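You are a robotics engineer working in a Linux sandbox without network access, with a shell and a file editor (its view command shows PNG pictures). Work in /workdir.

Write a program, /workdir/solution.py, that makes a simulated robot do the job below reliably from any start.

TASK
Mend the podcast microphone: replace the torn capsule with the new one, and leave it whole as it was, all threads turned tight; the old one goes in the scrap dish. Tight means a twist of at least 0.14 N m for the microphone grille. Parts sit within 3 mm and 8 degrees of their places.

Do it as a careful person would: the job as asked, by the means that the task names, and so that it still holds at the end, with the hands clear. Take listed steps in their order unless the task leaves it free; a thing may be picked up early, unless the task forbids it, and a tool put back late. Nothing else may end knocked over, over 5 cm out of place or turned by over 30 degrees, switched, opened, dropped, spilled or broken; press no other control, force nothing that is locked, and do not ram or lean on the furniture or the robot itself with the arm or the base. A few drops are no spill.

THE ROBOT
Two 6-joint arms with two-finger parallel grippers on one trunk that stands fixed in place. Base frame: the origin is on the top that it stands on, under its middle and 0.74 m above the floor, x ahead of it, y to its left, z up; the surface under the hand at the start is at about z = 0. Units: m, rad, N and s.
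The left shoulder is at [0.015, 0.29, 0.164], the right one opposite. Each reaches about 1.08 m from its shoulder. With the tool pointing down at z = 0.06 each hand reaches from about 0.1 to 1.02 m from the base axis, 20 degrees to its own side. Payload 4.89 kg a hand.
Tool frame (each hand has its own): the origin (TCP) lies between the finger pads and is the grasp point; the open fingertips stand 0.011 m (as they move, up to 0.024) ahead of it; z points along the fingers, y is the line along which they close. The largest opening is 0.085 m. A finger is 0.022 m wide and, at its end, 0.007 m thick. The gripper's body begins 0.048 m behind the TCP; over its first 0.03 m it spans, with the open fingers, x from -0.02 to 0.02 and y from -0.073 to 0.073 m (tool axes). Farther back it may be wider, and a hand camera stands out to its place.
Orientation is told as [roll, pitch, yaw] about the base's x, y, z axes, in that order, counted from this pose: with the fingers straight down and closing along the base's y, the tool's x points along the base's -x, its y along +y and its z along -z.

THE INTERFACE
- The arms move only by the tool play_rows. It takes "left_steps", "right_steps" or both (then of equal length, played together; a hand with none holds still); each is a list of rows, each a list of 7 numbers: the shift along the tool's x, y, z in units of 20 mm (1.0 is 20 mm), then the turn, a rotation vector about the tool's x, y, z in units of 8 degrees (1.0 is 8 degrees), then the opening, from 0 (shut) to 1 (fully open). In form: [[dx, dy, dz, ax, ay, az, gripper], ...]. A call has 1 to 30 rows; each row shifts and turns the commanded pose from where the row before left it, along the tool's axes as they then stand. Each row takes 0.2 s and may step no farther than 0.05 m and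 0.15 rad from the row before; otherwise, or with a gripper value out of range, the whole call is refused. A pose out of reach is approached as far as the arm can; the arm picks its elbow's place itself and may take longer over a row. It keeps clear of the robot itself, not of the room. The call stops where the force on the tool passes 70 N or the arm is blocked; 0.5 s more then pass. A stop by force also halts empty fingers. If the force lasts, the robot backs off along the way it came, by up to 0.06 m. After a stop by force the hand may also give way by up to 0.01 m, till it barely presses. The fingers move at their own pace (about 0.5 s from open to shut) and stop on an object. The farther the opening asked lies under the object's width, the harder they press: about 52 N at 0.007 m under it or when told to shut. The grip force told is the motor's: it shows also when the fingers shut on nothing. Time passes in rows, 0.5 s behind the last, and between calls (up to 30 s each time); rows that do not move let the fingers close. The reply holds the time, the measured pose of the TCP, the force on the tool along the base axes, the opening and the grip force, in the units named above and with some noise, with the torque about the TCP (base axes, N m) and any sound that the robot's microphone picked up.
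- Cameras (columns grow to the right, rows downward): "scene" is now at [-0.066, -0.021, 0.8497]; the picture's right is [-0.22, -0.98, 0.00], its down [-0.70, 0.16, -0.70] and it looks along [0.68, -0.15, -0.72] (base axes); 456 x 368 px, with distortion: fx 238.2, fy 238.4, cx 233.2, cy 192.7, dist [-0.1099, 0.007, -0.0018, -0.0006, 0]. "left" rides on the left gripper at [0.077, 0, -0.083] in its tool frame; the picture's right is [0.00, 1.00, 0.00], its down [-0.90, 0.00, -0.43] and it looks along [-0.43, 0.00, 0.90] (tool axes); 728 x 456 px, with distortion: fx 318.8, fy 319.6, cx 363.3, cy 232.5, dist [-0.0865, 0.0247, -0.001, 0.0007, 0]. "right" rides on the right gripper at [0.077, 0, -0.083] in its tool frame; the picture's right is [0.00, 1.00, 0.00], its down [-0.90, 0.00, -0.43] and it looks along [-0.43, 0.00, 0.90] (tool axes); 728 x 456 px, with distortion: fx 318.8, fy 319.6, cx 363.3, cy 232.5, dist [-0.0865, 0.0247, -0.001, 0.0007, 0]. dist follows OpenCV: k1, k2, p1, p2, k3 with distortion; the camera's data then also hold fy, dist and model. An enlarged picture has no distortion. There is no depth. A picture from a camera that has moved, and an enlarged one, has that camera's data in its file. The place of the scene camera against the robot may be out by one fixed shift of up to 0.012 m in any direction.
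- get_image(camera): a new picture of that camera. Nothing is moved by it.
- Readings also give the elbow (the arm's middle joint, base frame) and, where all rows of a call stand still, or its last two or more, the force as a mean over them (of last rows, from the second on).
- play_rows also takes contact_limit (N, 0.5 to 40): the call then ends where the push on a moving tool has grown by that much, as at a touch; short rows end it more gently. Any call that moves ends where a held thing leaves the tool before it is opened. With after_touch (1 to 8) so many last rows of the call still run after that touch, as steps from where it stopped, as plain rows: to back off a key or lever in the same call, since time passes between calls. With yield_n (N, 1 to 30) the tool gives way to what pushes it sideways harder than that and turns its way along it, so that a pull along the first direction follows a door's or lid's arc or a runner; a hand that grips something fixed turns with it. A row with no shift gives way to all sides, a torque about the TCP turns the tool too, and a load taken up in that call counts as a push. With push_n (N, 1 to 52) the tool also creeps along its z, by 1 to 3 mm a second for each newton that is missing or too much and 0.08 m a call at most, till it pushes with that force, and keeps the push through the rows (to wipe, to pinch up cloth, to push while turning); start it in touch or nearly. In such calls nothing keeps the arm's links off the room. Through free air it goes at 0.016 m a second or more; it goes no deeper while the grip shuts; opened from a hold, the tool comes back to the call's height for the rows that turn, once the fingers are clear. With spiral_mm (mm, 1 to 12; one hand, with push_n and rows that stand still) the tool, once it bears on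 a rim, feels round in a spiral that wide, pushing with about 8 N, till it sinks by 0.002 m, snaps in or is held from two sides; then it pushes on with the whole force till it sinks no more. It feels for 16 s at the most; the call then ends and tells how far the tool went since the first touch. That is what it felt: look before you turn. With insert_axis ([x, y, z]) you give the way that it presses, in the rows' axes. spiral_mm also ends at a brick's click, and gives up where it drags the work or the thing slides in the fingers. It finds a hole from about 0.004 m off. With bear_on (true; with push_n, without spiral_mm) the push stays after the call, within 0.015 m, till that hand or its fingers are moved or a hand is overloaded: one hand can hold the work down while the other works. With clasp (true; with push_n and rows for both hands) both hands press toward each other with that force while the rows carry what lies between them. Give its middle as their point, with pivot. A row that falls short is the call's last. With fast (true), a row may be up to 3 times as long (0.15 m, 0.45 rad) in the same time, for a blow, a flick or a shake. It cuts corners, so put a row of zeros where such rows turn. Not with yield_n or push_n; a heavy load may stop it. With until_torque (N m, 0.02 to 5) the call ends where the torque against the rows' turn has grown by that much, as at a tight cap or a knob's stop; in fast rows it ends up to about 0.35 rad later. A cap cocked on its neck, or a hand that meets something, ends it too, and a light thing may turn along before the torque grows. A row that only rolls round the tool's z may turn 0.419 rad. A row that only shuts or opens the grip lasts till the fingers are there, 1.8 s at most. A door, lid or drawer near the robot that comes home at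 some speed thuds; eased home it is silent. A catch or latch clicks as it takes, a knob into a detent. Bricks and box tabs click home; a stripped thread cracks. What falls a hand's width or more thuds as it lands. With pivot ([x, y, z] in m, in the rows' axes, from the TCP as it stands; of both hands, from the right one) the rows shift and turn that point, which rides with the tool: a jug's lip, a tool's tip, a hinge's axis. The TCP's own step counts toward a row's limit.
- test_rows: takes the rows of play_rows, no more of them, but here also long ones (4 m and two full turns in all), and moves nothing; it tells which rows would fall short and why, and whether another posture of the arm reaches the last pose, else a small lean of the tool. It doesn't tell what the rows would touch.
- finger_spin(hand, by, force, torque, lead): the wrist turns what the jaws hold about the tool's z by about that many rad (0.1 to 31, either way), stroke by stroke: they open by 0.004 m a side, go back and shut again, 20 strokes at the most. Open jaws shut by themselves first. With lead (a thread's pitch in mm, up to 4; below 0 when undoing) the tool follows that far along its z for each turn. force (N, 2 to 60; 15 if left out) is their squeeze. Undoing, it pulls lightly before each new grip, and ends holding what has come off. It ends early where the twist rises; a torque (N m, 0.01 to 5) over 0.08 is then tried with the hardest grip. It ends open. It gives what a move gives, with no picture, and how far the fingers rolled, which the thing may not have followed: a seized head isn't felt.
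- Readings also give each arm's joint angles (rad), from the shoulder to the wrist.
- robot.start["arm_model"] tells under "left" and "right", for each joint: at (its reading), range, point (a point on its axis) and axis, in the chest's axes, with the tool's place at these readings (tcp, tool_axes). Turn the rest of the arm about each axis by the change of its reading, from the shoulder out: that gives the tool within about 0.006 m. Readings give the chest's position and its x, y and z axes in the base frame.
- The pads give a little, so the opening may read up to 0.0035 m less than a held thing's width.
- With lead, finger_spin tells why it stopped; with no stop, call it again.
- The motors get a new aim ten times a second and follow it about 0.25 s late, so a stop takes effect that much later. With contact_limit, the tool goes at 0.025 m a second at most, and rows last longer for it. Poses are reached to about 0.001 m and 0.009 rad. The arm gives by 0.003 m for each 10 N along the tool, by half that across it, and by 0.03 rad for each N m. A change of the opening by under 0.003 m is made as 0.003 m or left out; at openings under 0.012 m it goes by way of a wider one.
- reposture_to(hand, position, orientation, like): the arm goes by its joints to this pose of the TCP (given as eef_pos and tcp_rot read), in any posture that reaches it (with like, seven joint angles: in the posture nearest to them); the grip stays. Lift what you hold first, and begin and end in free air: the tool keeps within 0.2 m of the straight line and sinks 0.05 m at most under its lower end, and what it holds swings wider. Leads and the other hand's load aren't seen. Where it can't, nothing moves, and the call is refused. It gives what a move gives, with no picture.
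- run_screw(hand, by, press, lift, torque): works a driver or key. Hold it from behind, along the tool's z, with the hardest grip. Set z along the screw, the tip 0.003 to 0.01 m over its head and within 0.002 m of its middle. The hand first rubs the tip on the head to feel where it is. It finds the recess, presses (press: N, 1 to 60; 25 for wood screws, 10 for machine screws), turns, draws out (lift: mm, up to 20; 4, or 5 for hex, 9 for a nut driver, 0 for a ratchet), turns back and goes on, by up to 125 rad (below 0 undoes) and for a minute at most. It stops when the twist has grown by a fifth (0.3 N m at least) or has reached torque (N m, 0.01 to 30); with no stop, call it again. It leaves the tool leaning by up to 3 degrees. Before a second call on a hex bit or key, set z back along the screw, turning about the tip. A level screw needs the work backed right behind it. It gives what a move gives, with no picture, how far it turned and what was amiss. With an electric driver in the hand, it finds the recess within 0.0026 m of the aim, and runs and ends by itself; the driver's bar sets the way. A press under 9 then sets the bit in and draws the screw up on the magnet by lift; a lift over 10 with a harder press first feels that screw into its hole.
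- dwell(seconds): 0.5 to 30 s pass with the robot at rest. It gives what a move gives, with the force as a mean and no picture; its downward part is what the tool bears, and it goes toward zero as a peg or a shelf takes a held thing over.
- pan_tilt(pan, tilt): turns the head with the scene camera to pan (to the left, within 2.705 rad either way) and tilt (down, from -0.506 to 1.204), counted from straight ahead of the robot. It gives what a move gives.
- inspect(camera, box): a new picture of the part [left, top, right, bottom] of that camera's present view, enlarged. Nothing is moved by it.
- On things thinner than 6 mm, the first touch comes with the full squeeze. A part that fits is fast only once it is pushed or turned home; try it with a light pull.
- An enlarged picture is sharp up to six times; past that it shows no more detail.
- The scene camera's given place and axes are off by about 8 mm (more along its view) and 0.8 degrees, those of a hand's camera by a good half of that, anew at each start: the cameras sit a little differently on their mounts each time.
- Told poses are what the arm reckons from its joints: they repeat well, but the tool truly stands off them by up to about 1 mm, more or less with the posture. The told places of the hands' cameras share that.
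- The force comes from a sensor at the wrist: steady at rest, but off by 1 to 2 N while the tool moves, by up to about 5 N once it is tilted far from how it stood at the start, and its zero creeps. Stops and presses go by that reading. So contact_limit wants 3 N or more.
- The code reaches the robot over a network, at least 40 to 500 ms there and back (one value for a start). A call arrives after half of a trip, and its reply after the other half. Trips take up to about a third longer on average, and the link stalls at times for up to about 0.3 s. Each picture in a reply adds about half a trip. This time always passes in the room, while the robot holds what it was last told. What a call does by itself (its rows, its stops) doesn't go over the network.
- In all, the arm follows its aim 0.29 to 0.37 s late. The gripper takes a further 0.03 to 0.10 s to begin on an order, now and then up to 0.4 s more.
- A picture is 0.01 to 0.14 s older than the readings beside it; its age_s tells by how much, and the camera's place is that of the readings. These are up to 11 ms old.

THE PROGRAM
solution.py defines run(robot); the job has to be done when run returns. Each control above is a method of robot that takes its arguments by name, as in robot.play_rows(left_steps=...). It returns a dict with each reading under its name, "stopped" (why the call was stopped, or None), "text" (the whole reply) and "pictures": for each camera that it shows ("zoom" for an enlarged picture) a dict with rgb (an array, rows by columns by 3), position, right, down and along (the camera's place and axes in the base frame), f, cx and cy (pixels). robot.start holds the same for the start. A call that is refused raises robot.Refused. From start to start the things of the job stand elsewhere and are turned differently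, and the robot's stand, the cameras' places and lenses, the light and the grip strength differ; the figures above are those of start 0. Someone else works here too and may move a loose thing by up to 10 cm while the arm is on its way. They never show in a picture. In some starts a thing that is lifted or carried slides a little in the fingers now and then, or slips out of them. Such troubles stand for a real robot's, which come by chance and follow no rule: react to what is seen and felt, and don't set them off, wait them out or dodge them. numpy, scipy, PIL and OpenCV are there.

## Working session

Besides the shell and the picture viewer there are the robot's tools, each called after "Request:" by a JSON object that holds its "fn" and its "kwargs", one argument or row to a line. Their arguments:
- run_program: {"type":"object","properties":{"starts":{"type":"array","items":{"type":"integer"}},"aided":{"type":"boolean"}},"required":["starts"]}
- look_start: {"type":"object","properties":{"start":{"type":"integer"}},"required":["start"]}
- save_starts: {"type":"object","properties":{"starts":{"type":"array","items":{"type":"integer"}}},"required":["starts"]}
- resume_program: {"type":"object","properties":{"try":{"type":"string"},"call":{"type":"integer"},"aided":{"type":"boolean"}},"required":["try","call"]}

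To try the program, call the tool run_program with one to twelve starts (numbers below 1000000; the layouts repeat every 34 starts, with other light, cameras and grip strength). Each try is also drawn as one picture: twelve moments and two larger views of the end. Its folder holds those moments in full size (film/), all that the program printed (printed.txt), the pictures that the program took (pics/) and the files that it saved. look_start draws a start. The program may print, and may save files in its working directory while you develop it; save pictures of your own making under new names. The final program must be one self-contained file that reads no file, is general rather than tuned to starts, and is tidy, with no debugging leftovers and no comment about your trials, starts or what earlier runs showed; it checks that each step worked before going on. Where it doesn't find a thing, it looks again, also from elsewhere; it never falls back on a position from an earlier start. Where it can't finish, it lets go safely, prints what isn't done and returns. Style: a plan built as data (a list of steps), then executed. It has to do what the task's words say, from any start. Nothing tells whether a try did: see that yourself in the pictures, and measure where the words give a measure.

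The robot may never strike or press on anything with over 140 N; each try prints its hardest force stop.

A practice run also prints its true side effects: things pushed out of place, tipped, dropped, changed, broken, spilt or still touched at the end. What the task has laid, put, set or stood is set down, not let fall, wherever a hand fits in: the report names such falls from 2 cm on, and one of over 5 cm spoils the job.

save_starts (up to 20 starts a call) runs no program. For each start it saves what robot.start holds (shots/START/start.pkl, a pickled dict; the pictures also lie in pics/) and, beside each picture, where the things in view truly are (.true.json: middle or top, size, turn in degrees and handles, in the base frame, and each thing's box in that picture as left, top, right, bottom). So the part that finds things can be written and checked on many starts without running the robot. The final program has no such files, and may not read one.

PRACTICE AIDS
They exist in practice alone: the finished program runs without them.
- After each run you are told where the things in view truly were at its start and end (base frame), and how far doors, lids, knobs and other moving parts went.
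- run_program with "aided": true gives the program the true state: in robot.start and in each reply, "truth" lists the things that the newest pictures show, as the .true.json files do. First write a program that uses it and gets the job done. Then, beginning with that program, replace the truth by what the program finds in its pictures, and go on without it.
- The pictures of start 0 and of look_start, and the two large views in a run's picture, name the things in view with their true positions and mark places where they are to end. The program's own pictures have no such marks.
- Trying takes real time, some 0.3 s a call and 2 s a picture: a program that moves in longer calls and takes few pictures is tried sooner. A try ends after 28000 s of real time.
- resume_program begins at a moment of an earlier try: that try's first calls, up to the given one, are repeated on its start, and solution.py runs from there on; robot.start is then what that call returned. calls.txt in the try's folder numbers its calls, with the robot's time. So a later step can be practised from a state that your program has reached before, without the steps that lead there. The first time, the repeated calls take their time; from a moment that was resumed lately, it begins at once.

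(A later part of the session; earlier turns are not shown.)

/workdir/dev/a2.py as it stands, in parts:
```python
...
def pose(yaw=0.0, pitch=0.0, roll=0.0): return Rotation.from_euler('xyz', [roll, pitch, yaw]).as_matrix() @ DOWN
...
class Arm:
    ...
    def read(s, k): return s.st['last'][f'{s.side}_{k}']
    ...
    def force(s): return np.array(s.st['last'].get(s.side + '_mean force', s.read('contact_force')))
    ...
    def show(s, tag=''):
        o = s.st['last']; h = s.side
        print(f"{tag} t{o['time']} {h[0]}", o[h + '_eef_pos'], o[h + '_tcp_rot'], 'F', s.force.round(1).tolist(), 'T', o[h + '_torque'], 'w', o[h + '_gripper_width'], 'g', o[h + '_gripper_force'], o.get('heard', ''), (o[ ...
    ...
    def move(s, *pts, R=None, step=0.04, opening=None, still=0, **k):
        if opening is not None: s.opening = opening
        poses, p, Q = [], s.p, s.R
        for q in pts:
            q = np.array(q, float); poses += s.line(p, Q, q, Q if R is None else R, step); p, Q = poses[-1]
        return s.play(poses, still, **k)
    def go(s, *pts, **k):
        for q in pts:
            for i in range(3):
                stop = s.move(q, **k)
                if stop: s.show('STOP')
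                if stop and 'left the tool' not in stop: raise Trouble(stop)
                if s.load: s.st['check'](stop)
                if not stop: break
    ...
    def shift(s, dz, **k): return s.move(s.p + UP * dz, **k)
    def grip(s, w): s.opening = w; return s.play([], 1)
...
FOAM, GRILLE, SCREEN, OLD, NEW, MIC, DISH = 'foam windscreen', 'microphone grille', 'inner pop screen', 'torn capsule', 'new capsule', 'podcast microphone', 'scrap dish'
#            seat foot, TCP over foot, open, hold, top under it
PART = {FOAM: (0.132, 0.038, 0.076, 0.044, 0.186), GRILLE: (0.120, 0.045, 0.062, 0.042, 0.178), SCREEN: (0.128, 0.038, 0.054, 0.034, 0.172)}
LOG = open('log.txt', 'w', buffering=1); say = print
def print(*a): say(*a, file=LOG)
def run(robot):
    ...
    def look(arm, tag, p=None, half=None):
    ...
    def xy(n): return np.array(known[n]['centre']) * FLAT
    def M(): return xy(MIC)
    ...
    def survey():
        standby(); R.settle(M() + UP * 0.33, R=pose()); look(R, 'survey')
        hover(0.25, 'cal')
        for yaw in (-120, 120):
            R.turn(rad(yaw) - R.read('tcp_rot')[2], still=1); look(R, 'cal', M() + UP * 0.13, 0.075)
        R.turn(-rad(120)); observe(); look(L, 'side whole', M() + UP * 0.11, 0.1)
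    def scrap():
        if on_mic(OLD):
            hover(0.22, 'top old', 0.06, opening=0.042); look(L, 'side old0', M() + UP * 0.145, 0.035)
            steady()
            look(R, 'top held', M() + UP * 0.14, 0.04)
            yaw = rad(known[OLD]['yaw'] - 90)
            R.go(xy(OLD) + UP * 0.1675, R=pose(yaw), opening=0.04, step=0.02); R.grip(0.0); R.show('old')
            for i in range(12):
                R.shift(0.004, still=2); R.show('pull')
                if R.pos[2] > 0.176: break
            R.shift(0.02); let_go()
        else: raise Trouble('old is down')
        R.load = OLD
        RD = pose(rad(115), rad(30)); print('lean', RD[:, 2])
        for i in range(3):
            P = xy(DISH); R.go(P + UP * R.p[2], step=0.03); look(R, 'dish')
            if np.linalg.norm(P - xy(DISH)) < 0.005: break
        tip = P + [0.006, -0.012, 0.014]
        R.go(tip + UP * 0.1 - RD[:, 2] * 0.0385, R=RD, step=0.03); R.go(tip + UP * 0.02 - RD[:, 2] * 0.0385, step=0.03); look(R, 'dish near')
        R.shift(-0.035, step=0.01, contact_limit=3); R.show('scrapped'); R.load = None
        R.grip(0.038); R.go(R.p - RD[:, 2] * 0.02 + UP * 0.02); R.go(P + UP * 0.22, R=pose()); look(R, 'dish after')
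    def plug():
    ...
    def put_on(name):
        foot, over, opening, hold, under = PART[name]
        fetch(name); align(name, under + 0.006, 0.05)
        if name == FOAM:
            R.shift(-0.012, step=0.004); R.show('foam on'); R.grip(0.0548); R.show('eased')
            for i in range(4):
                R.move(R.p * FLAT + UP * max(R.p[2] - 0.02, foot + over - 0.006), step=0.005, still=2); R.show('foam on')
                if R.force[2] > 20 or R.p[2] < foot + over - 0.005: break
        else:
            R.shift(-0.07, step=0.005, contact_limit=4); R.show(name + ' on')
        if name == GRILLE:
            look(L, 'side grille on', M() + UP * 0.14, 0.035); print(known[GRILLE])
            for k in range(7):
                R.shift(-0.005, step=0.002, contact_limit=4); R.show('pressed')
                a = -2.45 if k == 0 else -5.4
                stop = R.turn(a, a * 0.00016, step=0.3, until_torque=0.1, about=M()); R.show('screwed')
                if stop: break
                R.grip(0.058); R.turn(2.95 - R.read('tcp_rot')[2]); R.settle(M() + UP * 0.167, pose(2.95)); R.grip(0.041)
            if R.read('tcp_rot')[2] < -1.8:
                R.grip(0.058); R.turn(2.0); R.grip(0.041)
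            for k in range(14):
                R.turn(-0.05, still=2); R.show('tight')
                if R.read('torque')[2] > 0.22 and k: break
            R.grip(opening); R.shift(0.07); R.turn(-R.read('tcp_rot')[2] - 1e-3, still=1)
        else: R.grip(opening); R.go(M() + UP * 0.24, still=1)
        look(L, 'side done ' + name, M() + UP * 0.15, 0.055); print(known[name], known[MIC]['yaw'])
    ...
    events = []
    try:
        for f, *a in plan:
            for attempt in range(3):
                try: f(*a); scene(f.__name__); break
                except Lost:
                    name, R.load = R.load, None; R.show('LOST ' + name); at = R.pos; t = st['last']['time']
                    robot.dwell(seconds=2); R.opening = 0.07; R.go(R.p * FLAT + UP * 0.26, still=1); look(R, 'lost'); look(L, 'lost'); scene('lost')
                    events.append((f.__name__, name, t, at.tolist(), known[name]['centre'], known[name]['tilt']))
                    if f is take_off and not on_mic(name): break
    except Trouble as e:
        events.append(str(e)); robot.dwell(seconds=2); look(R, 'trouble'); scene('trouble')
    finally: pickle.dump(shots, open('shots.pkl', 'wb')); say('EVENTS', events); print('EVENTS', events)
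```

```bash
cd /workdir; grep -n -i -E "foam|eased|EVENTS" runs/015_start23/log.txt | cut -c1-220; for r in 012_start2 012_start3 012_start17 012_start20 013_start24 013_start7; do echo == $r; ls runs/$r; cat runs/$r/log.txt runs/$r/printed.txt 2>/dev/null | grep -E "foam on|eased|aligned foam|pull" | cut -c1-200; done; sed -n 245,262p runs/015_start23/calls.txt | cut -c1-200
```

```text
1:      truth start 0.0 foam windscreen [0.59, -0.065, 0.164] 90.0 0
11:foam grip t38.0 r [0.5901, -0.0648, 0.17] [0.002, -0.002, 1.572] F [0.2, -0.2, 1.7] T [0.02, 0.05, 0.05] w 0.0571 g 15.6  
18:      truth off foam windscreen 55.8 foam windscreen [0.59, -0.065, 0.228] 91.0 0
19:      truth held foam windscreen 60.4 foam windscreen [0.45, -0.17, 0.049] 91.0 0
21:      truth scene take_off 68.2 foam windscreen [0.45, -0.17, 0.042] 91.0 0
68:eased t238.9 r [0.5836, -0.0654, 0.1673] [0.0, -0.524, 0.017] F [-0.3, 2.0, 1.4] T [0.23, -0.04, 0.05] w 0.0288 g 47.0  
110:gripped foam windscreen t374.4 r [0.4498, -0.17, 0.0491] [0.0, 0.0, 0.002] F [-0.4, -0.2, 2.4] T [0.0, 0.03, -0.01] w 0.0449 g 2.4  
111:      truth carry foam windscreen 378.8 foam windscreen [0.589, -0.066, 0.238] 91.0 0
113:      truth side foam windscreen 381.8 foam windscreen [0.589, -0.066, 0.223] 91.0 0
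114:aligned foam windscreen t381.8 r [0.5891, -0.0657, 0.2304] [0.0, -0.002, 0.002] F [0.6, -0.8, 0.3] T [0.1, 0.1, -0.02] w 0.0449 g 2.5  
115:foam on t384.2 r [0.5895, -0.0655, 0.2209] [0.0, -0.002, 0.002] F [-0.6, -0.8, 5.4] T [0.04, 0.04, -0.01] w 0.0451 g 4.3  
116:eased t386.0 r [0.5896, -0.0655, 0.2206] [0.0, 0.0, 0.002] F [0.3, -0.5, 0.8] T [0.05, 0.05, -0.01] w 0.0547 g 1.3  
117:foam on t388.1 r [0.5894, -0.0657, 0.202] [0.0, -0.005, 0.002] F [-0.6, -1.3, 10.3] T [0.03, -0.03, -0.03] w 0.0583 g 14.4  
118:foam on t390.2 r [0.5893, -0.0654, 0.1944] [0.003, -0.009, 0.002] F [-7.2, -3.5, 36.1] T [-0.11, 0.01, 0.02] w 0.0593 g 21.2  
119:      truth side done foam windscreen 394.2 foam windscreen [0.591, -0.066, 0.199] 99.0 6
120:{'name': 'foam windscreen', 'centre': [0.591, -0.066, 0.199], 'size': [0.06, 0.06, 0.064], 'yaw': 99.0, 'tilt': 6, 'foot_top_z': [0.164, 0.235]} 91.0
121:EVENTS []
== 012_start2
calls.txt
film
film.png
pics
printed.txt
shots.pkl
solution.py
pull t26.0 r [0.5899, -0.0154, 0.1767] [-0.004, 0.002, 0.002] F [-4.1, -2.7, -6.7] T [-0.22, 0.12, -0.06] w 0.0577 g 27.2  
pull t27.6 r [0.5894, -0.0148, 0.1875] [0.0, 0.0, 0.002] F [0.3, 0.5, -17.8] T [0.02, 0.07, 0.0] w 0.0577 g 27.6  
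pull t29.2 r [0.5898, -0.0149, 0.1997] [-0.005, 0.002, 0.002] F [-3.7, -2.3, -8.5] T [-0.16, -0.03, -0.02] w 0.0577 g 28.1  
pull t30.8 r [0.5896, -0.0149, 0.2103] [-0.002, -0.002, 0.002] F [-1.1, -0.1, -15.0] T [-0.08, -0.03, -0.03] w 0.0577 g 28.3  
pull t33.0 r [0.5907, -0.0149, 0.2263] [0.0, 0.0, 0.002] F [-0.1, 0.4, 1.1] T [-0.08, -0.01, 0.01] w 0.0519 g 1.0  
pull t34.5 r [0.5899, -0.0147, 0.2374] [0.0, 0.0, 0.002] F [0.2, 1.1, 0.3] T [-0.15, 0.03, -0.01] w 0.0523 g 1.2  
pull t150.9 r [0.5885, -0.017, 0.1667] [-0.003, 0.002, 0.014] F [0.6, 1.1, -4.4] T [-0.04, -0.03, 0.05] w 0.0289 g 52.7  
pull t152.6 r [0.5886, -0.0169, 0.1667] [-0.003, 0.002, 0.016] F [1.2, 1.0, -13.3] T [-0.05, -0.05, 0.08] w 0.0289 g 52.5  
pull t154.1 r [0.5884, -0.0172, 0.1755] [-0.003, 0.002, 0.014] F [-0.2, -0.1, 0.6] T [0.03, -0.01, 0.0] w 0.0289 g 52.7 pop 
eased t214.1 r [0.5881, -0.0164, 0.165] [0.005, -0.003, 0.016] F [-0.1, -0.4, 0.8] T [0.1, -0.22, 0.06] w 0.0285 g 52.6  
aligned foam windscreen t344.5 r [0.5934, -0.0158, 0.2348] [0.0, 0.0, 0.024] F [-0.4, 0.0, 1.0] T [0.0, -0.06, 0.01] w 0.046 g 2.3  
foam on t347.4 r [0.5933, -0.0158, 0.2268] [0.0, 0.0, 0.024] F [-0.4, -1.0, 6.1] T [0.07, 0.03, 0.02] w 0.046 g 3.4  
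eased t349.4 r [0.5933, -0.0158, 0.2267] [0.0, 0.0, 0.024] F [-0.0, -0.7, 1.2] T [0.08, -0.02, 0.01] w 0.0538 g 1.7  
foam on t352.0 r [0.5931, -0.0157, 0.2226] [-0.005, -0.002, 0.021] F [-2.5, -1.5, 17.5] T [-0.02, 0.13, 0.08] w 0.0573 g 27.6  
foam on t354.0 r [0.5942, -0.0153, 0.2159] [-0.001, -0.005, 0.023] F [-2.7, -3.1, 25.8] T [0.09, 0.07, 0.24] w 0.0585 g 32.9  
== 012_start3
calls.txt
film
film.png
pics
printed.txt
shots.pkl
solution.py
pull t21.8 r [0.59, -0.0151, 0.176] [-0.004, 0.0, 0.002] F [-0.4, -2.1, -14.7] T [-0.04, 0.04, 0.01] w 0.0576 g 14.6  
pull t23.1 r [0.5895, -0.0151, 0.1878] [-0.004, 0.002, 0.002] F [-2.8, -2.5, -11.7] T [-0.13, 0.03, -0.08] w 0.0576 g 14.6  
pull t24.4 r [0.5904, -0.0145, 0.1998] [-0.005, 0.002, 0.002] F [-3.3, -2.3, -11.7] T [-0.33, 0.08, -0.01] w 0.0576 g 15.3  
pull t25.8 r [0.5895, -0.0147, 0.2101] [-0.002, 0.0, 0.002] F [-0.9, -1.1, -16.0] T [0.11, -0.04, 0.01] w 0.0576 g 15.6  
pull t27.3 r [0.5902, -0.0148, 0.226] [0.0, -0.002, 0.002] F [0.0, 0.2, -0.2] T [-0.03, 0.0, -0.02] w 0.0541 g 1.0  
pull t28.6 r [0.5905, -0.0148, 0.2368] [0.0, -0.002, 0.002] F [0.0, 0.2, 0.1] T [-0.03, -0.01, -0.01] w 0.0541 g 1.1  
pull t131.8 r [0.5837, -0.0159, 0.1664] [0.0, 0.005, 0.019] F [0.9, 0.7, -6.6] T [-0.02, -0.03, 0.06] w 0.0285 g 46.8  
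pull t133.2 r [0.5839, -0.016, 0.1664] [0.0, 0.007, 0.019] F [-2.5, 0.5, -15.8] T [0.06, -0.14, 0.14] w 0.0285 g 47.0  
pull t135.4 r [0.5842, -0.0159, 0.1743] [0.0, 0.005, 0.018] F [0.1, 0.1, -5.7] T [0.1, 0.0, 0.0] w 0.0288 g 46.8 pop 
pull t137.6 r [0.5843, -0.0159, 0.1781] [0.0, 0.005, 0.018] F [0.3, 0.2, -0.4] T [-0.03, 0.04, 0.0] w 0.0288 g 46.4  
eased t188.0 r [0.5856, -0.0154, 0.1659] [0.0, -0.009, 0.03] F [0.1, -0.1, -0.6] T [-0.07, -0.09, 0.0] w 0.0288 g 46.8  
aligned foam windscreen t304.4 r [0.5888, -0.0123, 0.2347] [0.002, 0.0, 0.014] F [-0.3, 0.5, 0.0] T [-0.09, -0.07, 0.01] w 0.0454 g 2.5  
foam on t306.9 r [0.5885, -0.0124, 0.2263] [0.002, 0.0, 0.014] F [0.4, -0.3, 5.0] T [0.01, 0.09, 0.01] w 0.0454 g 2.3  stopped in row 5 (right hand): the held thing left the tool; the commanded pose i
eased t308.0 r [0.5885, -0.0124, 0.2263] [0.002, 0.0, 0.014] F [0.8, -0.0, 0.8] T [0.01, 0.08, 0.01] w 0.0557 g 1.3  
foam on t310.5 r [0.5886, -0.0122, 0.2165] [0.0, 0.0, 0.014] F [-0.3, 0.2, 6.4] T [-0.13, -0.01, 0.13] w 0.0573 g 9.8  
foam on t312.2 r [0.5886, -0.0119, 0.2068] [0.002, 0.002, 0.014] F [-0.1, 0.6, 5.9] T [0.09, 0.06, 0.01] w 0.057 g 9.2  
foam on t313.9 r [0.5885, -0.0122, 0.1971] [0.002, 0.002, 0.014] F [0.4, 0.3, 5.7] T [0.03, 0.04, 0.02] w 0.057 g 9.0  
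foam on t315.7 r [0.5888, -0.012, 0.1869] [0.002, 0.0, 0.012] F [0.6, 0.5, 5.7] T [-0.09, 0.02, 0.03] w 0.057 g 9.0  
foam on t317.4 r [0.589, -0.012, 0.1777] [0.002, 0.0, 0.012] F [0.0, -0.2, 5.1] T [-0.05, -0.02, -0.02] w 0.057 g 8.3  
foam on t319.1 r [0.589, -0.0118, 0.1672] [0.002, 0.0, 0.012] F [0.2, 0.5, 5.9] T [-0.11, 0.03, -0.02] w 0.057 g 9.2  
foam on t320.9 r [0.589, -0.0119, 0.1617] [0.002, -0.004, 0.01] F [0.6, -0.4, 12.4] T [-0.06, 0.04, -0.07] w 0.057 g 9.2  
== 012_start17
calls.txt
film
film.png
pics
printed.txt
shots.pkl
solution.py
pull t22.4 r [0.5392, -0.0655, 0.1758] [0.002, 0.002, 0.002] F [-2.2, -2.3, -13.0] T [0.08, -0.01, -0.04] w 0.0577 g 25.7  
pull t23.9 r [0.54, -0.065, 0.1876] [0.0, 0.003, 0.003] F [-3.0, -1.7, -12.1] T [-0.13, 0.09, 0.0] w 0.0577 g 26.1  
pull t25.3 r [0.54, -0.0655, 0.1984] [0.0, 0.003, 0.002] F [-2.8, -1.1, -13.7] T [-0.07, -0.06, -0.04] w 0.0577 g 26.7  
pull t26.6 r [0.5395, -0.0656, 0.2094] [0.0, 0.002, 0.002] F [-1.6, 0.0, -17.5] T [-0.09, -0.11, -0.02] w 0.0577 g 26.0  
pull t28.9 r [0.5395, -0.0649, 0.2252] [-0.002, 0.0, 0.002] F [0.7, 0.3, 2.6] T [-0.08, 0.05, 0.03] w 0.0521 g 3.0  
pull t31.1 r [0.5402, -0.065, 0.2364] [0.0, 0.002, 0.002] F [-0.6, -0.6, -0.3] T [0.07, -0.11, 0.01] w 0.0515 g 1.8  
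pull t131.7 r [0.5361, -0.0669, 0.167] [0.002, 0.0, 0.002] F [0.9, 4.1, -4.8] T [0.0, -0.09, 0.07] w 0.0283 g 52.2  
pull t133.1 r [0.5359, -0.0673, 0.167] [0.002, 0.0, 0.002] F [2.7, 5.0, -11.1] T [0.05, -0.07, 0.05] w 0.0283 g 51.6  
pull t134.4 r [0.5361, -0.0674, 0.1756] [0.0, 0.0, 0.0] F [-0.3, 1.0, -6.9] T [-0.05, -0.12, 0.02] w 0.0283 g 52.2 pop 
eased t184.7 r [0.5357, -0.0675, 0.1651] [0.002, -0.005, 0.0] F [-0.1, 0.3, -1.9] T [-0.09, -0.25, 0.06] w 0.0283 g 52.0  
aligned foam windscreen t304.4 r [0.5367, -0.0678, 0.2357] [-0.003, 0.0, 0.01] F [-0.2, 0.0, -0.4] T [0.01, -0.04, 0.03] w 0.0468 g 1.8  
foam on t306.6 r [0.5369, -0.0678, 0.2273] [-0.003, 0.0, 0.01] F [-0.9, 0.3, 4.6] T [-0.09, -0.04, 0.05] w 0.0468 g 2.0  
eased t307.7 r [0.537, -0.0677, 0.225] [-0.003, 0.0, 0.01] F [-0.4, 0.5, 0.8] T [-0.08, -0.05, 0.06] w 0.0529 g 1.4  
foam on t309.4 r [0.5368, -0.0674, 0.2201] [-0.005, -0.003, 0.005] F [-0.4, -0.6, 10.6] T [-0.11, -0.16, -0.01] w 0.0563 g 19.4  
foam on t311.1 r [0.5369, -0.0678, 0.2111] [0.003, -0.002, 0.0] F [-2.3, -1.5, 14.9] T [-0.1, -0.03, -0.18] w 0.0571 g 26.2  
foam on t312.9 r [0.5365, -0.0677, 0.2005] [0.0, -0.005, 0.002] F [-2.8, -1.4, 14.3] T [-0.15, -0.09, -0.11] w 0.0563 g 23.5  
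foam on t314.6 r [0.5367, -0.0676, 0.1904] [0.0, 0.0, 0.003] F [-3.3, -1.4, 13.7] T [-0.04, 0.15, 0.01] w 0.0563 g 22.4  
foam on t316.3 r [0.5364, -0.0675, 0.1795] [0.0, 0.0, 0.007] F [-2.2, -1.1, 12.4] T [-0.13, 0.07, 0.02] w 0.0563 g 21.9  
foam on t318.1 r [0.5368, -0.0676, 0.1687] [0.0, 0.0, 0.005] F [-2.1, -0.8, 12.4] T [-0.1, 0.01, -0.01] w 0.0563 g 22.8  
foam on t319.8 r [0.5366, -0.0676, 0.1597] [0.002, 0.0, 0.007] F [-1.4, -0.3, 13.2] T [-0.05, -0.02, 0.06] w 0.056 g 25.0  
== 012_start20
calls.txt
film
film.png
pics
printed.txt
shots.pkl
solution.py
pull t27.2 r [0.5388, -0.0654, 0.1757] [0.0, 0.0, 0.002] F [-1.8, -0.9, -13.0] T [0.03, -0.11, -0.01] w 0.0576 g 22.0  
pull t29.0 r [0.5394, -0.0657, 0.1883] [-0.003, 0.003, 0.0] F [-0.8, -1.7, -15.5] T [-0.19, 0.1, -0.05] w 0.0576 g 22.0  
pull t30.6 r [0.5397, -0.0652, 0.1984] [-0.003, 0.002, 0.0] F [-2.3, -1.2, -14.4] T [-0.24, 0.1, -0.01] w 0.0572 g 22.1  
pull t32.3 r [0.5388, -0.0657, 0.2096] [-0.002, 0.002, 0.002] F [-3.4, -1.4, -11.1] T [-0.08, 0.06, 0.0] w 0.0572 g 22.1  
pull t34.8 r [0.5392, -0.0659, 0.2242] [0.0, -0.002, 0.002] F [0.0, -0.4, 0.8] T [-0.1, -0.05, 0.01] w 0.0524 g 2.7  
pull t37.2 r [0.5399, -0.0655, 0.236] [0.0, 0.0, 0.002] F [-0.3, 0.2, -0.3] T [-0.04, -0.03, -0.01] w 0.052 g 1.5  
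pull t160.8 r [0.5374, -0.0669, 0.1668] [0.002, 0.0, 0.014] F [1.1, 0.8, -7.9] T [-0.04, -0.04, 0.11] w 0.0288 g 44.9  
pull t162.4 r [0.5376, -0.0668, 0.1695] [0.003, -0.002, 0.014] F [0.6, 0.4, -16.1] T [-0.07, 0.17, 0.04] w 0.0288 g 44.8 pop 
pull t164.1 r [0.5367, -0.0681, 0.1757] [0.002, 0.002, 0.012] F [0.4, 0.2, -0.6] T [-0.04, 0.08, 0.02] w 0.0288 g 44.6  
eased t229.5 r [0.5351, -0.0666, 0.1662] [0.005, -0.003, 0.035] F [0.4, 0.0, -1.5] T [0.06, -0.11, 0.0] w 0.0284 g 44.9  
aligned foam windscreen t378.3 r [0.5392, -0.0673, 0.2357] [0.0, 0.0, 0.002] F [-0.1, -0.2, 0.0] T [0.01, -0.02, 0.03] w 0.046 g 2.8  
foam on t381.8 r [0.5402, -0.067, 0.2276] [0.0, -0.002, 0.002] F [-0.6, -0.4, 5.0] T [0.06, -0.03, 0.02] w 0.046 g 2.9  
eased t383.6 r [0.5402, -0.0669, 0.2274] [0.0, 0.0, 0.002] F [-0.4, -0.2, 0.5] T [0.05, -0.08, 0.01] w 0.0532 g 1.1  
foam on t385.7 r [0.5408, -0.0671, 0.221] [0.003, 0.003, 0.004] F [0.1, -1.7, 13.6] T [0.12, 0.23, 0.06] w 0.0584 g 26.8  
foam on t387.7 r [0.5401, -0.0669, 0.2133] [0.007, -0.009, 0.005] F [-1.3, -1.3, 18.4] T [0.25, -0.18, 0.12] w 0.0588 g 28.9  
foam on t389.8 r [0.5403, -0.0671, 0.2095] [0.002, -0.012, 0.007] F [-4.2, -2.8, 30.6] T [-0.07, -0.07, 0.02] w 0.0596 g 29.3  
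== 013_start24
calls.txt
film
film.png
pics
printed.txt
shots.pkl
solution.py
pull t25.2 r [0.5406, -0.0647, 0.1888] [0.0, 0.003, 0.0] F [1.7, 0.0, -10.1] T [0.06, 0.01, -0.03] w 0.0577 g 8.7  
pull t26.7 r [0.5405, -0.0649, 0.21] [0.0, 0.003, 0.0] F [1.4, 0.4, -8.6] T [0.03, -0.02, -0.03] w 0.0577 g 8.1  
pull t28.2 r [0.5405, -0.065, 0.2314] [0.002, 0.003, 0.002] F [-0.2, -1.1, -2.6] T [-0.07, 0.07, -0.03] w 0.0572 g 8.8  
pull t122.2 r [0.5412, -0.0647, 0.1674] [0.0, -0.002, 0.002] F [2.0, 0.1, -10.4] T [0.08, 0.01, 0.07] w 0.0289 g 34.2  
pull t123.5 r [0.5411, -0.0647, 0.1758] [0.0, -0.002, -0.002] F [0.3, -0.4, -2.7] T [0.03, 0.01, 0.0] w 0.0289 g 35.0 pop 
pull t124.8 r [0.541, -0.0649, 0.1795] [0.0, -0.002, 0.0] F [0.0, -0.4, -0.4] T [0.03, -0.03, -0.02] w 0.0289 g 34.3  
eased t178.6 r [0.5348, -0.0647, 0.1675] [-0.004, -0.527, -0.005] F [-0.0, 1.2, -2.1] T [-0.15, -0.11, -0.14] w 0.0289 g 34.7  
== 013_start7
calls.txt
film
film.png
pics
printed.txt
shots.pkl
solution.py
pull t29.2 r [0.59, 0.0351, 0.1885] [0.0, -0.002, 0.002] F [0.1, 1.3, -12.1] T [-0.11, -0.04, -0.02] w 0.0575 g 10.1  
pull t30.9 r [0.5898, 0.0353, 0.2103] [0.002, -0.004, 0.002] F [0.5, 1.1, -9.6] T [-0.01, -0.02, -0.01] w 0.0575 g 9.2  
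pull t32.6 r [0.5898, 0.0353, 0.2313] [0.002, -0.004, 0.002] F [0.0, 0.5, -7.5] T [-0.01, 0.0, -0.02] w 0.0575 g 9.6  
pull t148.5 r [0.5714, -0.0322, 0.1676] [-0.007, 0.0, -0.864] F [-0.1, -0.2, -9.7] T [-0.01, -0.1, -0.24] w 0.0288 g 55.4  
pull t150.1 r [0.5717, -0.0318, 0.1762] [-0.005, -0.002, -0.857] F [-0.3, -0.3, -7.6] T [0.0, -0.02, 0.0] w 0.0288 g 55.7 pop 
245 378.8 s play_rows
246 379.0 s get_image
247 380.5 s play_rows
248 381.8 s play_rows
249 382.0 s inspect
250 382.4 s inspect
251 384.2 s play_rows
252 386.0 s play_rows
253 388.1 s play_rows
254 390.2 s play_rows
255 392.7 s play_rows
256 394.2 s play_rows
257 394.5 s inspect
258 394.9 s get_image
```

```bash
cd /workdir; sed -n 1,58p dev/a2.py > dev/lib1.py; tail -3 dev/lib1.py; cat > dev/f1.py <<'EOF'
def run(robot):
    st = {'robot': robot, 'last': robot.start}
    R, L = Arm(st, 'right'), Arm(st, 'left')
    def tr(tag):
        o = robot.inspect(camera='left', box=[200, 100, 530, 340])
        for t in o['truth']:
            if 'foam' in t['name'] or 'podcast' in t['name']: print('   ', tag, t['name'], t['centre'], t['yaw'], t['tilt'], t.get('foot_top_z'))
    R.opening = 0.044; tr('a')
    for i in range(4):
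        R.shift(-0.005, step=0.005, still=2); R.show('down')
    tr('b')
    R.grip(0.076); R.show('open'); tr('c')
    R.move(R.p * FLAT + UP * 0.275); R.grip(0.022)
    R.shift(-0.03, step=0.01, contact_limit=3); R.show('touch'); tr('d')
    for i in range(12):
        R.shift(-0.005, still=2); R.show('press')
        if i % 3 == 2: tr('e')
        if R.force[2] > 20: break
    R.shift(0.04); tr('end')
EOF
cat dev/lib1.py dev/f1.py > solution.py
```

```text
        if e > 0.0006 or a > 0.006:
            s.sync(); s.go(p, R=R, still=1); print('   settle', round(e, 4), round(a, 4), '->', round(np.linalg.norm(s.pos - p), 4), round(Rotation.from_matrix(s.rot @ R.T).magnitude(), 4))
    def shift(s, dz, **k): return s.move(s.p + UP * dz, **k)
```

Request:
{"fn": "resume_program", "kwargs": {
  "try": "runs/015_start23",
  "call": 248,
  "aided": true
}}

```text
start 23: the program crashed; ended at 389 s after 6 calls; force stops 0; side effects: mic foam is still touched; picture: runs/016_start23/film.png
truly, at the start (base frame, m): foam windscreen middle [0.59, -0.065, 0.164], turned 90.0 degrees; new capsule middle [0.62, 0.135, 0.045], turned 90.0 degrees; microphone grille middle [0.59, -0.065, 0.153], turned 90.0 degrees; scrap dish top [0.61, -0.265, 0.014], turned 90.0 degrees; microphone leaflet middle [0.182, -0.11, 0.133], turned 83.0 degrees; podcast microphone tray middle [0.52, -0.065, 0.016], turned 90.0 degrees; podcast microphone middle [0.59, -0.065, 0.074], turned 90.0 degrees; scrap dish middle [0.61, -0.265, 0.021], turned 90.0 degrees
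truly, at the end (base frame, m): foam windscreen middle [0.589, -0.066, 0.218], turned 91.0 degrees; new capsule middle [0.589, -0.066, 0.151], turned 91.0 degrees; microphone grille middle [0.589, -0.066, 0.153], turned 88.0 degrees; torn capsule middle [0.61, -0.263, 0.02], turned -155.0 degrees; scrap dish top [0.61, -0.265, 0.014], turned 90.0 degrees; podcast microphone middle [0.589, -0.066, 0.074], turned 91.0 degrees; podcast microphone tray middle [0.52, -0.065, 0.016], turned 90.0 degrees; scrap dish middle [0.61, -0.265, 0.021], turned 90.0 degrees; microphone leaflet middle [0.193, -0.117, 0.133], turned 86.0 degrees
    a foam windscreen [0.589, -0.066, 0.223] 91.0 0 [0.191, 0.255]
    a podcast microphone [0.589, -0.066, 0.074] 91.0 0 [0.01, 0.138]
    a podcast microphone tray [0.52, -0.065, 0.016] 90.0 0 [0.0, 0.032]
down t383.9 r [0.5891, -0.0655, 0.2262] [0.0, 0.0, 0.002] F [0.2, -0.2, 0.6] T [-0.01, 0.05, -0.01] w 0.0449 g 2.5  
down t385.6 r [0.5893, -0.0656, 0.2226] [0.0, -0.002, 0.002] F [-0.5, -0.5, 5.5] T [-0.01, 0.02, -0.02] w 0.0449 g 3.1  
down t387.3 r [0.589, -0.0657, 0.2171] [0.0, -0.004, 0.002] F [0.6, -0.5, 5.7] T [0.07, 0.05, -0.01] w 0.0449 g 2.4  
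down t389.0 r [0.5889, -0.0657, 0.2125] [0.0, -0.002, 0.002] F [-0.5, -0.4, 5.2] T [0.0, 0.02, -0.01] w 0.0449 g 3.3  
    b foam windscreen [0.589, -0.066, 0.218] 91.0 0 [0.186, 0.25]
    b podcast microphone [0.589, -0.066, 0.074] 91.0 0 [0.01, 0.138]
    b podcast microphone tray [0.52, -0.065, 0.016] 90.0 0 [0.0, 0.032]
Traceback (most recent call last):
  File "solution.py", line 70, in run
    R.grip(0.076); R.show('open'); tr('c')
    ^^^^^^
AttributeError: 'Arm' object has no attribute 'grip'
```

```bash
cd /workdir; sed -n 1,62p dev/a2.py > dev/lib1.py; tail -2 dev/lib1.py | cut -c1-100; cat > dev/f1.py <<'EOF'
def run(robot):
    st = {'robot': robot, 'last': robot.start}
    R, L = Arm(st, 'right'), Arm(st, 'left')
    def tr(tag):
        o = robot.inspect(camera='left', box=[200, 100, 530, 340])
        for t in o['truth']:
            if 'foam' in t['name']: print('   ', tag, t['name'], t['centre'], t['yaw'], t['tilt'], t.get('foot_top_z'))
    R.opening = 0.044; tr('a')
    R.shift(-0.005, step=0.005, still=2); R.show('down')
    R.grip(0.0555); R.show('ease'); tr('a')
    for i in range(4):
        R.shift(-0.004, step=0.005, still=2); R.show('down'); tr('b')
    R.grip(0.076); R.show('open'); tr('c')
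    R.move(R.p * FLAT + UP * 0.285); R.grip(0.022)
    R.shift(-0.04, step=0.01, contact_limit=3); R.show('touch'); tr('d')
    for i in range(12):
        R.shift(-0.005, still=2); R.show('press')
        if i % 3 == 2: tr('e')
        if R.force[2] > 20: break
    R.shift(0.04); tr('end')
EOF
cat dev/lib1.py dev/f1.py > solution.py
```

```text
        n = int(np.ceil(abs(a) / step)); c = s.p if about is None else about; Q = [Rotation.from_rot
        return s.play([(c + Q[i] @ (s.p - c) + UP * dz * i / n, Q[i] @ s.R) for i in range(1, n + 1)
```

Request:
{"fn": "resume_program", "kwargs": {
  "try": "runs/015_start23",
  "call": 248,
  "aided": true
}}

```text
start 23: the program ran to its end; ended at 415 s after 30 calls; force stops 0; side effects: none; picture: runs/017_start23/film.png
truly, at the start (base frame, m): foam windscreen middle [0.59, -0.065, 0.164], turned 90.0 degrees; new capsule middle [0.62, 0.135, 0.045], turned 90.0 degrees; microphone grille middle [0.59, -0.065, 0.153], turned 90.0 degrees; scrap dish top [0.61, -0.265, 0.014], turned 90.0 degrees; microphone leaflet middle [0.182, -0.11, 0.133], turned 83.0 degrees; podcast microphone tray middle [0.52, -0.065, 0.016], turned 90.0 degrees; podcast microphone middle [0.59, -0.065, 0.074], turned 90.0 degrees; scrap dish middle [0.61, -0.265, 0.021], turned 90.0 degrees
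truly, at the end (base frame, m): foam windscreen middle [0.589, -0.066, 0.164], turned 88.0 degrees; microphone grille middle [0.589, -0.066, 0.153], turned 88.0 degrees; torn capsule middle [0.61, -0.263, 0.02], turned -155.0 degrees; scrap dish top [0.61, -0.265, 0.014], turned 90.0 degrees; podcast microphone middle [0.589, -0.066, 0.074], turned 91.0 degrees; podcast microphone tray middle [0.52, -0.065, 0.016], turned 90.0 degrees; scrap dish middle [0.61, -0.265, 0.021], turned 90.0 degrees; microphone leaflet middle [0.193, -0.117, 0.133], turned 86.0 degrees
.0, 0.0, 0.002] F [0.2, -0.2, 0.6] T [-0.01, 0.05, -0.01] w 0.0449 g 2.5  
ease t385.2 r [0.589, -0.0658, 0.2261] [0.0, 0.0, 0.002] F [0.2, -0.2, 0.7] T [0.03, 0.07, -0.02] w 0.0559 g 1.4  
    a foam windscreen [0.59, -0.066, 0.213] 88.0 2 [0.18, 0.246]
down t387.1 r [0.589, -0.0656, 0.2223] [0.0, 0.0, 0.002] F [-0.1, -0.2, 2.5] T [0.04, 0.07, -0.04] w 0.0571 g 6.5  
    b foam windscreen [0.59, -0.066, 0.21] 88.0 2 [0.177, 0.243]
down t388.9 r [0.5891, -0.0657, 0.2185] [0.0, 0.0, 0.002] F [-0.4, -0.1, 3.5] T [-0.02, -0.03, -0.02] w 0.0576 g 6.4  
    b foam windscreen [0.59, -0.066, 0.207] 88.0 2 [0.174, 0.24]
down t390.8 r [0.5891, -0.0657, 0.2142] [0.0, 0.0, 0.002] F [-0.3, -0.4, 3.7] T [0.09, 0.02, -0.02] w 0.0576 g 6.7  
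    b foam windscreen [0.589, -0.066, 0.203] 88.0 1 [0.171, 0.236]
down t392.7 r [0.5889, -0.0654, 0.2101] [0.0, 0.0, 0.002] F [-0.3, -0.6, 3.5] T [0.1, 0.06, -0.06] w 0.0571 g 6.6  
    b foam windscreen [0.589, -0.066, 0.2] 88.0 0 [0.168, 0.232]
open t394.3 r [0.589, -0.0654, 0.2097] [0.0, 0.0, 0.002] F [0.1, -0.5, 1.0] T [0.04, -0.02, -0.01] w 0.0761 g 0.0  
    c foam windscreen [0.589, -0.066, 0.164] 88.0 0 [0.132, 0.196]
touch t400.0 r [0.589, -0.0657, 0.2448] [0.0, 0.0, 0.002] F [0.3, -0.5, 0.8] T [0.07, 0.04, 0.0] w 0.0216 g 0.1  
    d foam windscreen [0.589, -0.066, 0.164] 88.0 0 [0.132, 0.196]
press t401.9 r [0.5887, -0.0656, 0.24] [0.0, 0.0, 0.002] F [0.1, 0.1, 0.8] T [0.02, 0.03, -0.01] w 0.0216 g 0.1  
press t403.4 r [0.589, -0.0656, 0.2349] [0.0, 0.0, 0.002] F [0.4, -0.1, 0.8] T [-0.01, 0.05, 0.0] w 0.0216 g 0.0  
press t404.9 r [0.5889, -0.0656, 0.23] [0.0, 0.0, 0.002] F [0.3, -0.1, 0.6] T [0.03, 0.08, -0.01] w 0.0216 g 0.1  
    e foam windscreen [0.589, -0.066, 0.164] 88.0 0 [0.132, 0.196]
press t406.8 r [0.5888, -0.0654, 0.2249] [0.0, 0.0, 0.002] F [0.3, -0.3, 0.7] T [0.06, 0.06, -0.02] w 0.0216 g 0.1  
press t408.3 r [0.5891, -0.0655, 0.2201] [0.0, 0.0, 0.002] F [0.2, -0.1, 1.0] T [-0.01, 0.01, -0.02] w 0.0221 g 0.0  
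press t409.8 r [0.5891, -0.0657, 0.218] [-0.002, -0.002, 0.002] F [-0.8, -0.5, 8.4] T [-0.02, 0.03, -0.02] w 0.0221 g 0.6  
    e foam windscreen [0.589, -0.066, 0.163] 88.0 0 [0.131, 0.195]
press t411.6 r [0.5892, -0.0653, 0.2155] [0.0, -0.002, 0.002] F [-1.5, -0.6, 13.2] T [-0.06, 0.02, -0.01] w 0.0221 g 0.4  
press t413.1 r [0.5893, -0.0654, 0.215] [0.0, -0.004, 0.002] F [-2.9, -1.3, 21.0] T [-0.08, 0.09, -0.01] w 0.0221 g 1.3  
    end foam windscreen [0.589, -0.066, 0.164] 88.0 0 [0.132, 0.196]
```

```bash
cd /workdir; python - <<'EOF'
s=open('dev/a2.py').read()
old=s[s.index("            R.shift(-0.012, step=0.004); R.show('foam on')"):s.index("        else:\n            R.shift(-0.07")]
new="""            R.shift(-0.006, step=0.004); R.show('foam on'); R.grip(0.056); R.show('eased'); look(L, 'side foam started', M() + UP * 0.19, 0.05)
            for i in range(4):
                stop = R.move(R.p * FLAT + UP * (foot + over - 0.002), step=0.005, contact_limit=10); R.show('foam on')
                if not stop or 'left the tool' not in stop: break
"""
s=s.replace(old,new)
s=s.replace("FOAM: (0.132, 0.038,","FOAM: (0.132, 0.031,")
s=s.replace("look(R, 'survey')\n","look(R, 'survey'); look(R, 'cal', M() + UP * 0.1, 0.085)\n")
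s=s.replace("P = xy(DISH); R.go(P + UP * R.p[2], step=0.03); look(R, 'dish')","P = xy(DISH); R.go(P + [0.01, 0.02, R.p[2]], R=RD, step=0.03); look(R, 'dish')")
s=s.replace("R.go(P + UP * 0.22, R=pose()); look(R, 'dish after')","R.go(P + [0.01, 0.02, 0.2]); look(R, 'dish after'); R.go(M() + UP * 0.22, R=pose())")
s=s.replace("events.append((f.__name__, name, t, at.tolist(), known[name]['centre'], known[name]['tilt']))","events.append((f.__name__, name, t, at.round(3).tolist(), known[name]['centre'], known[name]['tilt']))")
open('dev/a2.py','w').write(s)
EOF
cp dev/a2.py solution.py; python -c "import ast;ast.parse(open('/workdir/solution.py').read())"
```

```text
(no output)
```

Request:
{"fn": "run_program", "kwargs": {
  "starts": [6],
  "aided": true
}}

```text
start 6: the program ran to its end; ended at 401 s after 268 calls; force stops 0; side effects: none; picture: runs/018_start6/film.png
truly, at the start (base frame, m): foam windscreen middle [0.59, -0.115, 0.164], turned 90.0 degrees; new capsule middle [0.62, 0.085, 0.045], turned 90.0 degrees; microphone grille middle [0.59, -0.115, 0.153], turned 90.0 degrees; scrap dish top [0.61, -0.315, 0.014], turned 90.0 degrees; microphone leaflet middle [0.194, -0.111, 0.133], turned 81.0 degrees; podcast microphone middle [0.59, -0.115, 0.074], turned 90.0 degrees
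truly, at the end (base frame, m): foam windscreen middle [0.589, -0.114, 0.164], turned 101.0 degrees; microphone grille middle [0.589, -0.114, 0.153], turned 101.0 degrees; torn capsule middle [0.604, -0.312, 0.02], turned -148.0 degrees; scrap dish top [0.61, -0.315, 0.014], turned 90.0 degrees; podcast microphone middle [0.589, -0.114, 0.074], turned 92.0 degrees; podcast microphone tray middle [0.52, -0.115, 0.016], turned 90.0 degrees; scrap dish middle [0.61, -0.315, 0.021], turned 90.0 degrees; microphone leaflet middle [0.207, -0.114, 0.133], turned 83.0 degrees
EVENTS [('put_on', 'foam windscreen', 371.3, [0.45, -0.221, 0.202], [0.45, -0.221, 0.042], 0)]
```

```bash
cd /workdir; grep -v settle runs/018_start6/log.txt | grep -n -E "foam|LOST|leaflet" | cut -c1-200
```

```text
1:      truth start 0.0 foam windscreen [0.59, -0.115, 0.164] 90.0 0
4:      truth start 0.0 microphone leaflet [0.194, -0.111, 0.133] 81.0 0
9:foam grip t37.6 r [0.5898, -0.1152, 0.1634] [-0.002, 0.002, 1.574] F [-1.2, 0.4, 1.5] T [-0.06, -0.08, 0.02] w 0.0573 g 20.5  
16:      truth off foam windscreen 53.2 foam windscreen [0.59, -0.115, 0.235] 90.0 1
17:      truth held foam windscreen 57.6 foam windscreen [0.451, -0.221, 0.056] 93.0 0
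19:      truth scene take_off 65.7 foam windscreen [0.451, -0.221, 0.042] 93.0 0
44:      truth dish near 185.5 microphone leaflet [0.204, -0.113, 0.133] 82.0 0
47:      truth dish after 191.6 microphone leaflet [0.207, -0.114, 0.133] 83.0 0
95:gripped foam windscreen t369.4 r [0.4503, -0.2213, 0.0413] [0.003, -0.002, 0.001] F [-0.8, 0.4, 0.8] T [-0.11, -0.08, -0.01] w 0.0448 g 1.4  row 1 (right hand): the held thing left the tool; the co
97:      truth foam check 371.3 foam windscreen [0.45, -0.221, 0.042] 98.0 0
98:LOST foam windscreen t371.3 r [0.4498, -0.2211, 0.202] [0.006, -0.005, 0.002] F [0.0, 0.8, -0.1] T [-0.12, 0.02, -0.02] w 0.044 g 0.0  row 6 (right hand): the held thing left the tool; the comma
99:gripped foam windscreen t383.9 r [0.4498, -0.2209, 0.0414] [-0.004, -0.002, 0.002] F [-0.9, 0.1, 1.3] T [-0.06, -0.04, 0.0] w 0.0448 g 3.6  
100:      truth carry foam windscreen 388.2 foam windscreen [0.59, -0.114, 0.245] 99.0 0
101:      truth side foam windscreen 390.2 foam windscreen [0.589, -0.114, 0.223] 99.0 0
102:aligned foam windscreen t390.2 r [0.5885, -0.1141, 0.2227] [0.002, 0.0, 0.002] F [-0.2, 0.1, -0.5] T [-0.01, -0.02, 0.02] w 0.0448 g 3.4  
103:foam on t392.2 r [0.5888, -0.1141, 0.2173] [0.0, -0.002, 0.002] F [0.0, 0.7, 2.7] T [-0.1, 0.03, -0.01] w 0.0448 g 4.0  
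105:      truth side foam started 393.5 foam windscreen [0.589, -0.114, 0.212] 101.0 1
106:foam on t397.4 r [0.589, -0.1142, 0.1639] [0.002, -0.004, 0.0] F [0.0, 0.3, -0.5] T [-0.05, 0.02, 0.0] w 0.0659 g 0.1  row 12 (right hand): the force on the tool changed by as mu
107:      truth side done foam windscreen 400.2 foam windscreen [0.589, -0.114, 0.164] 101.0 0
108:{'name': 'foam windscreen', 'centre': [0.589, -0.114, 0.164], 'size': [0.06, 0.06, 0.064], 'yaw': 101.0, 'tilt': 0, 'foot_top_z': [0.132, 0.196]} 92.0
109:EVENTS [('put_on', 'foam windscreen', 371.3, [0.45, -0.221, 0.202], [0.45, -0.221, 0.042], 0)]
```

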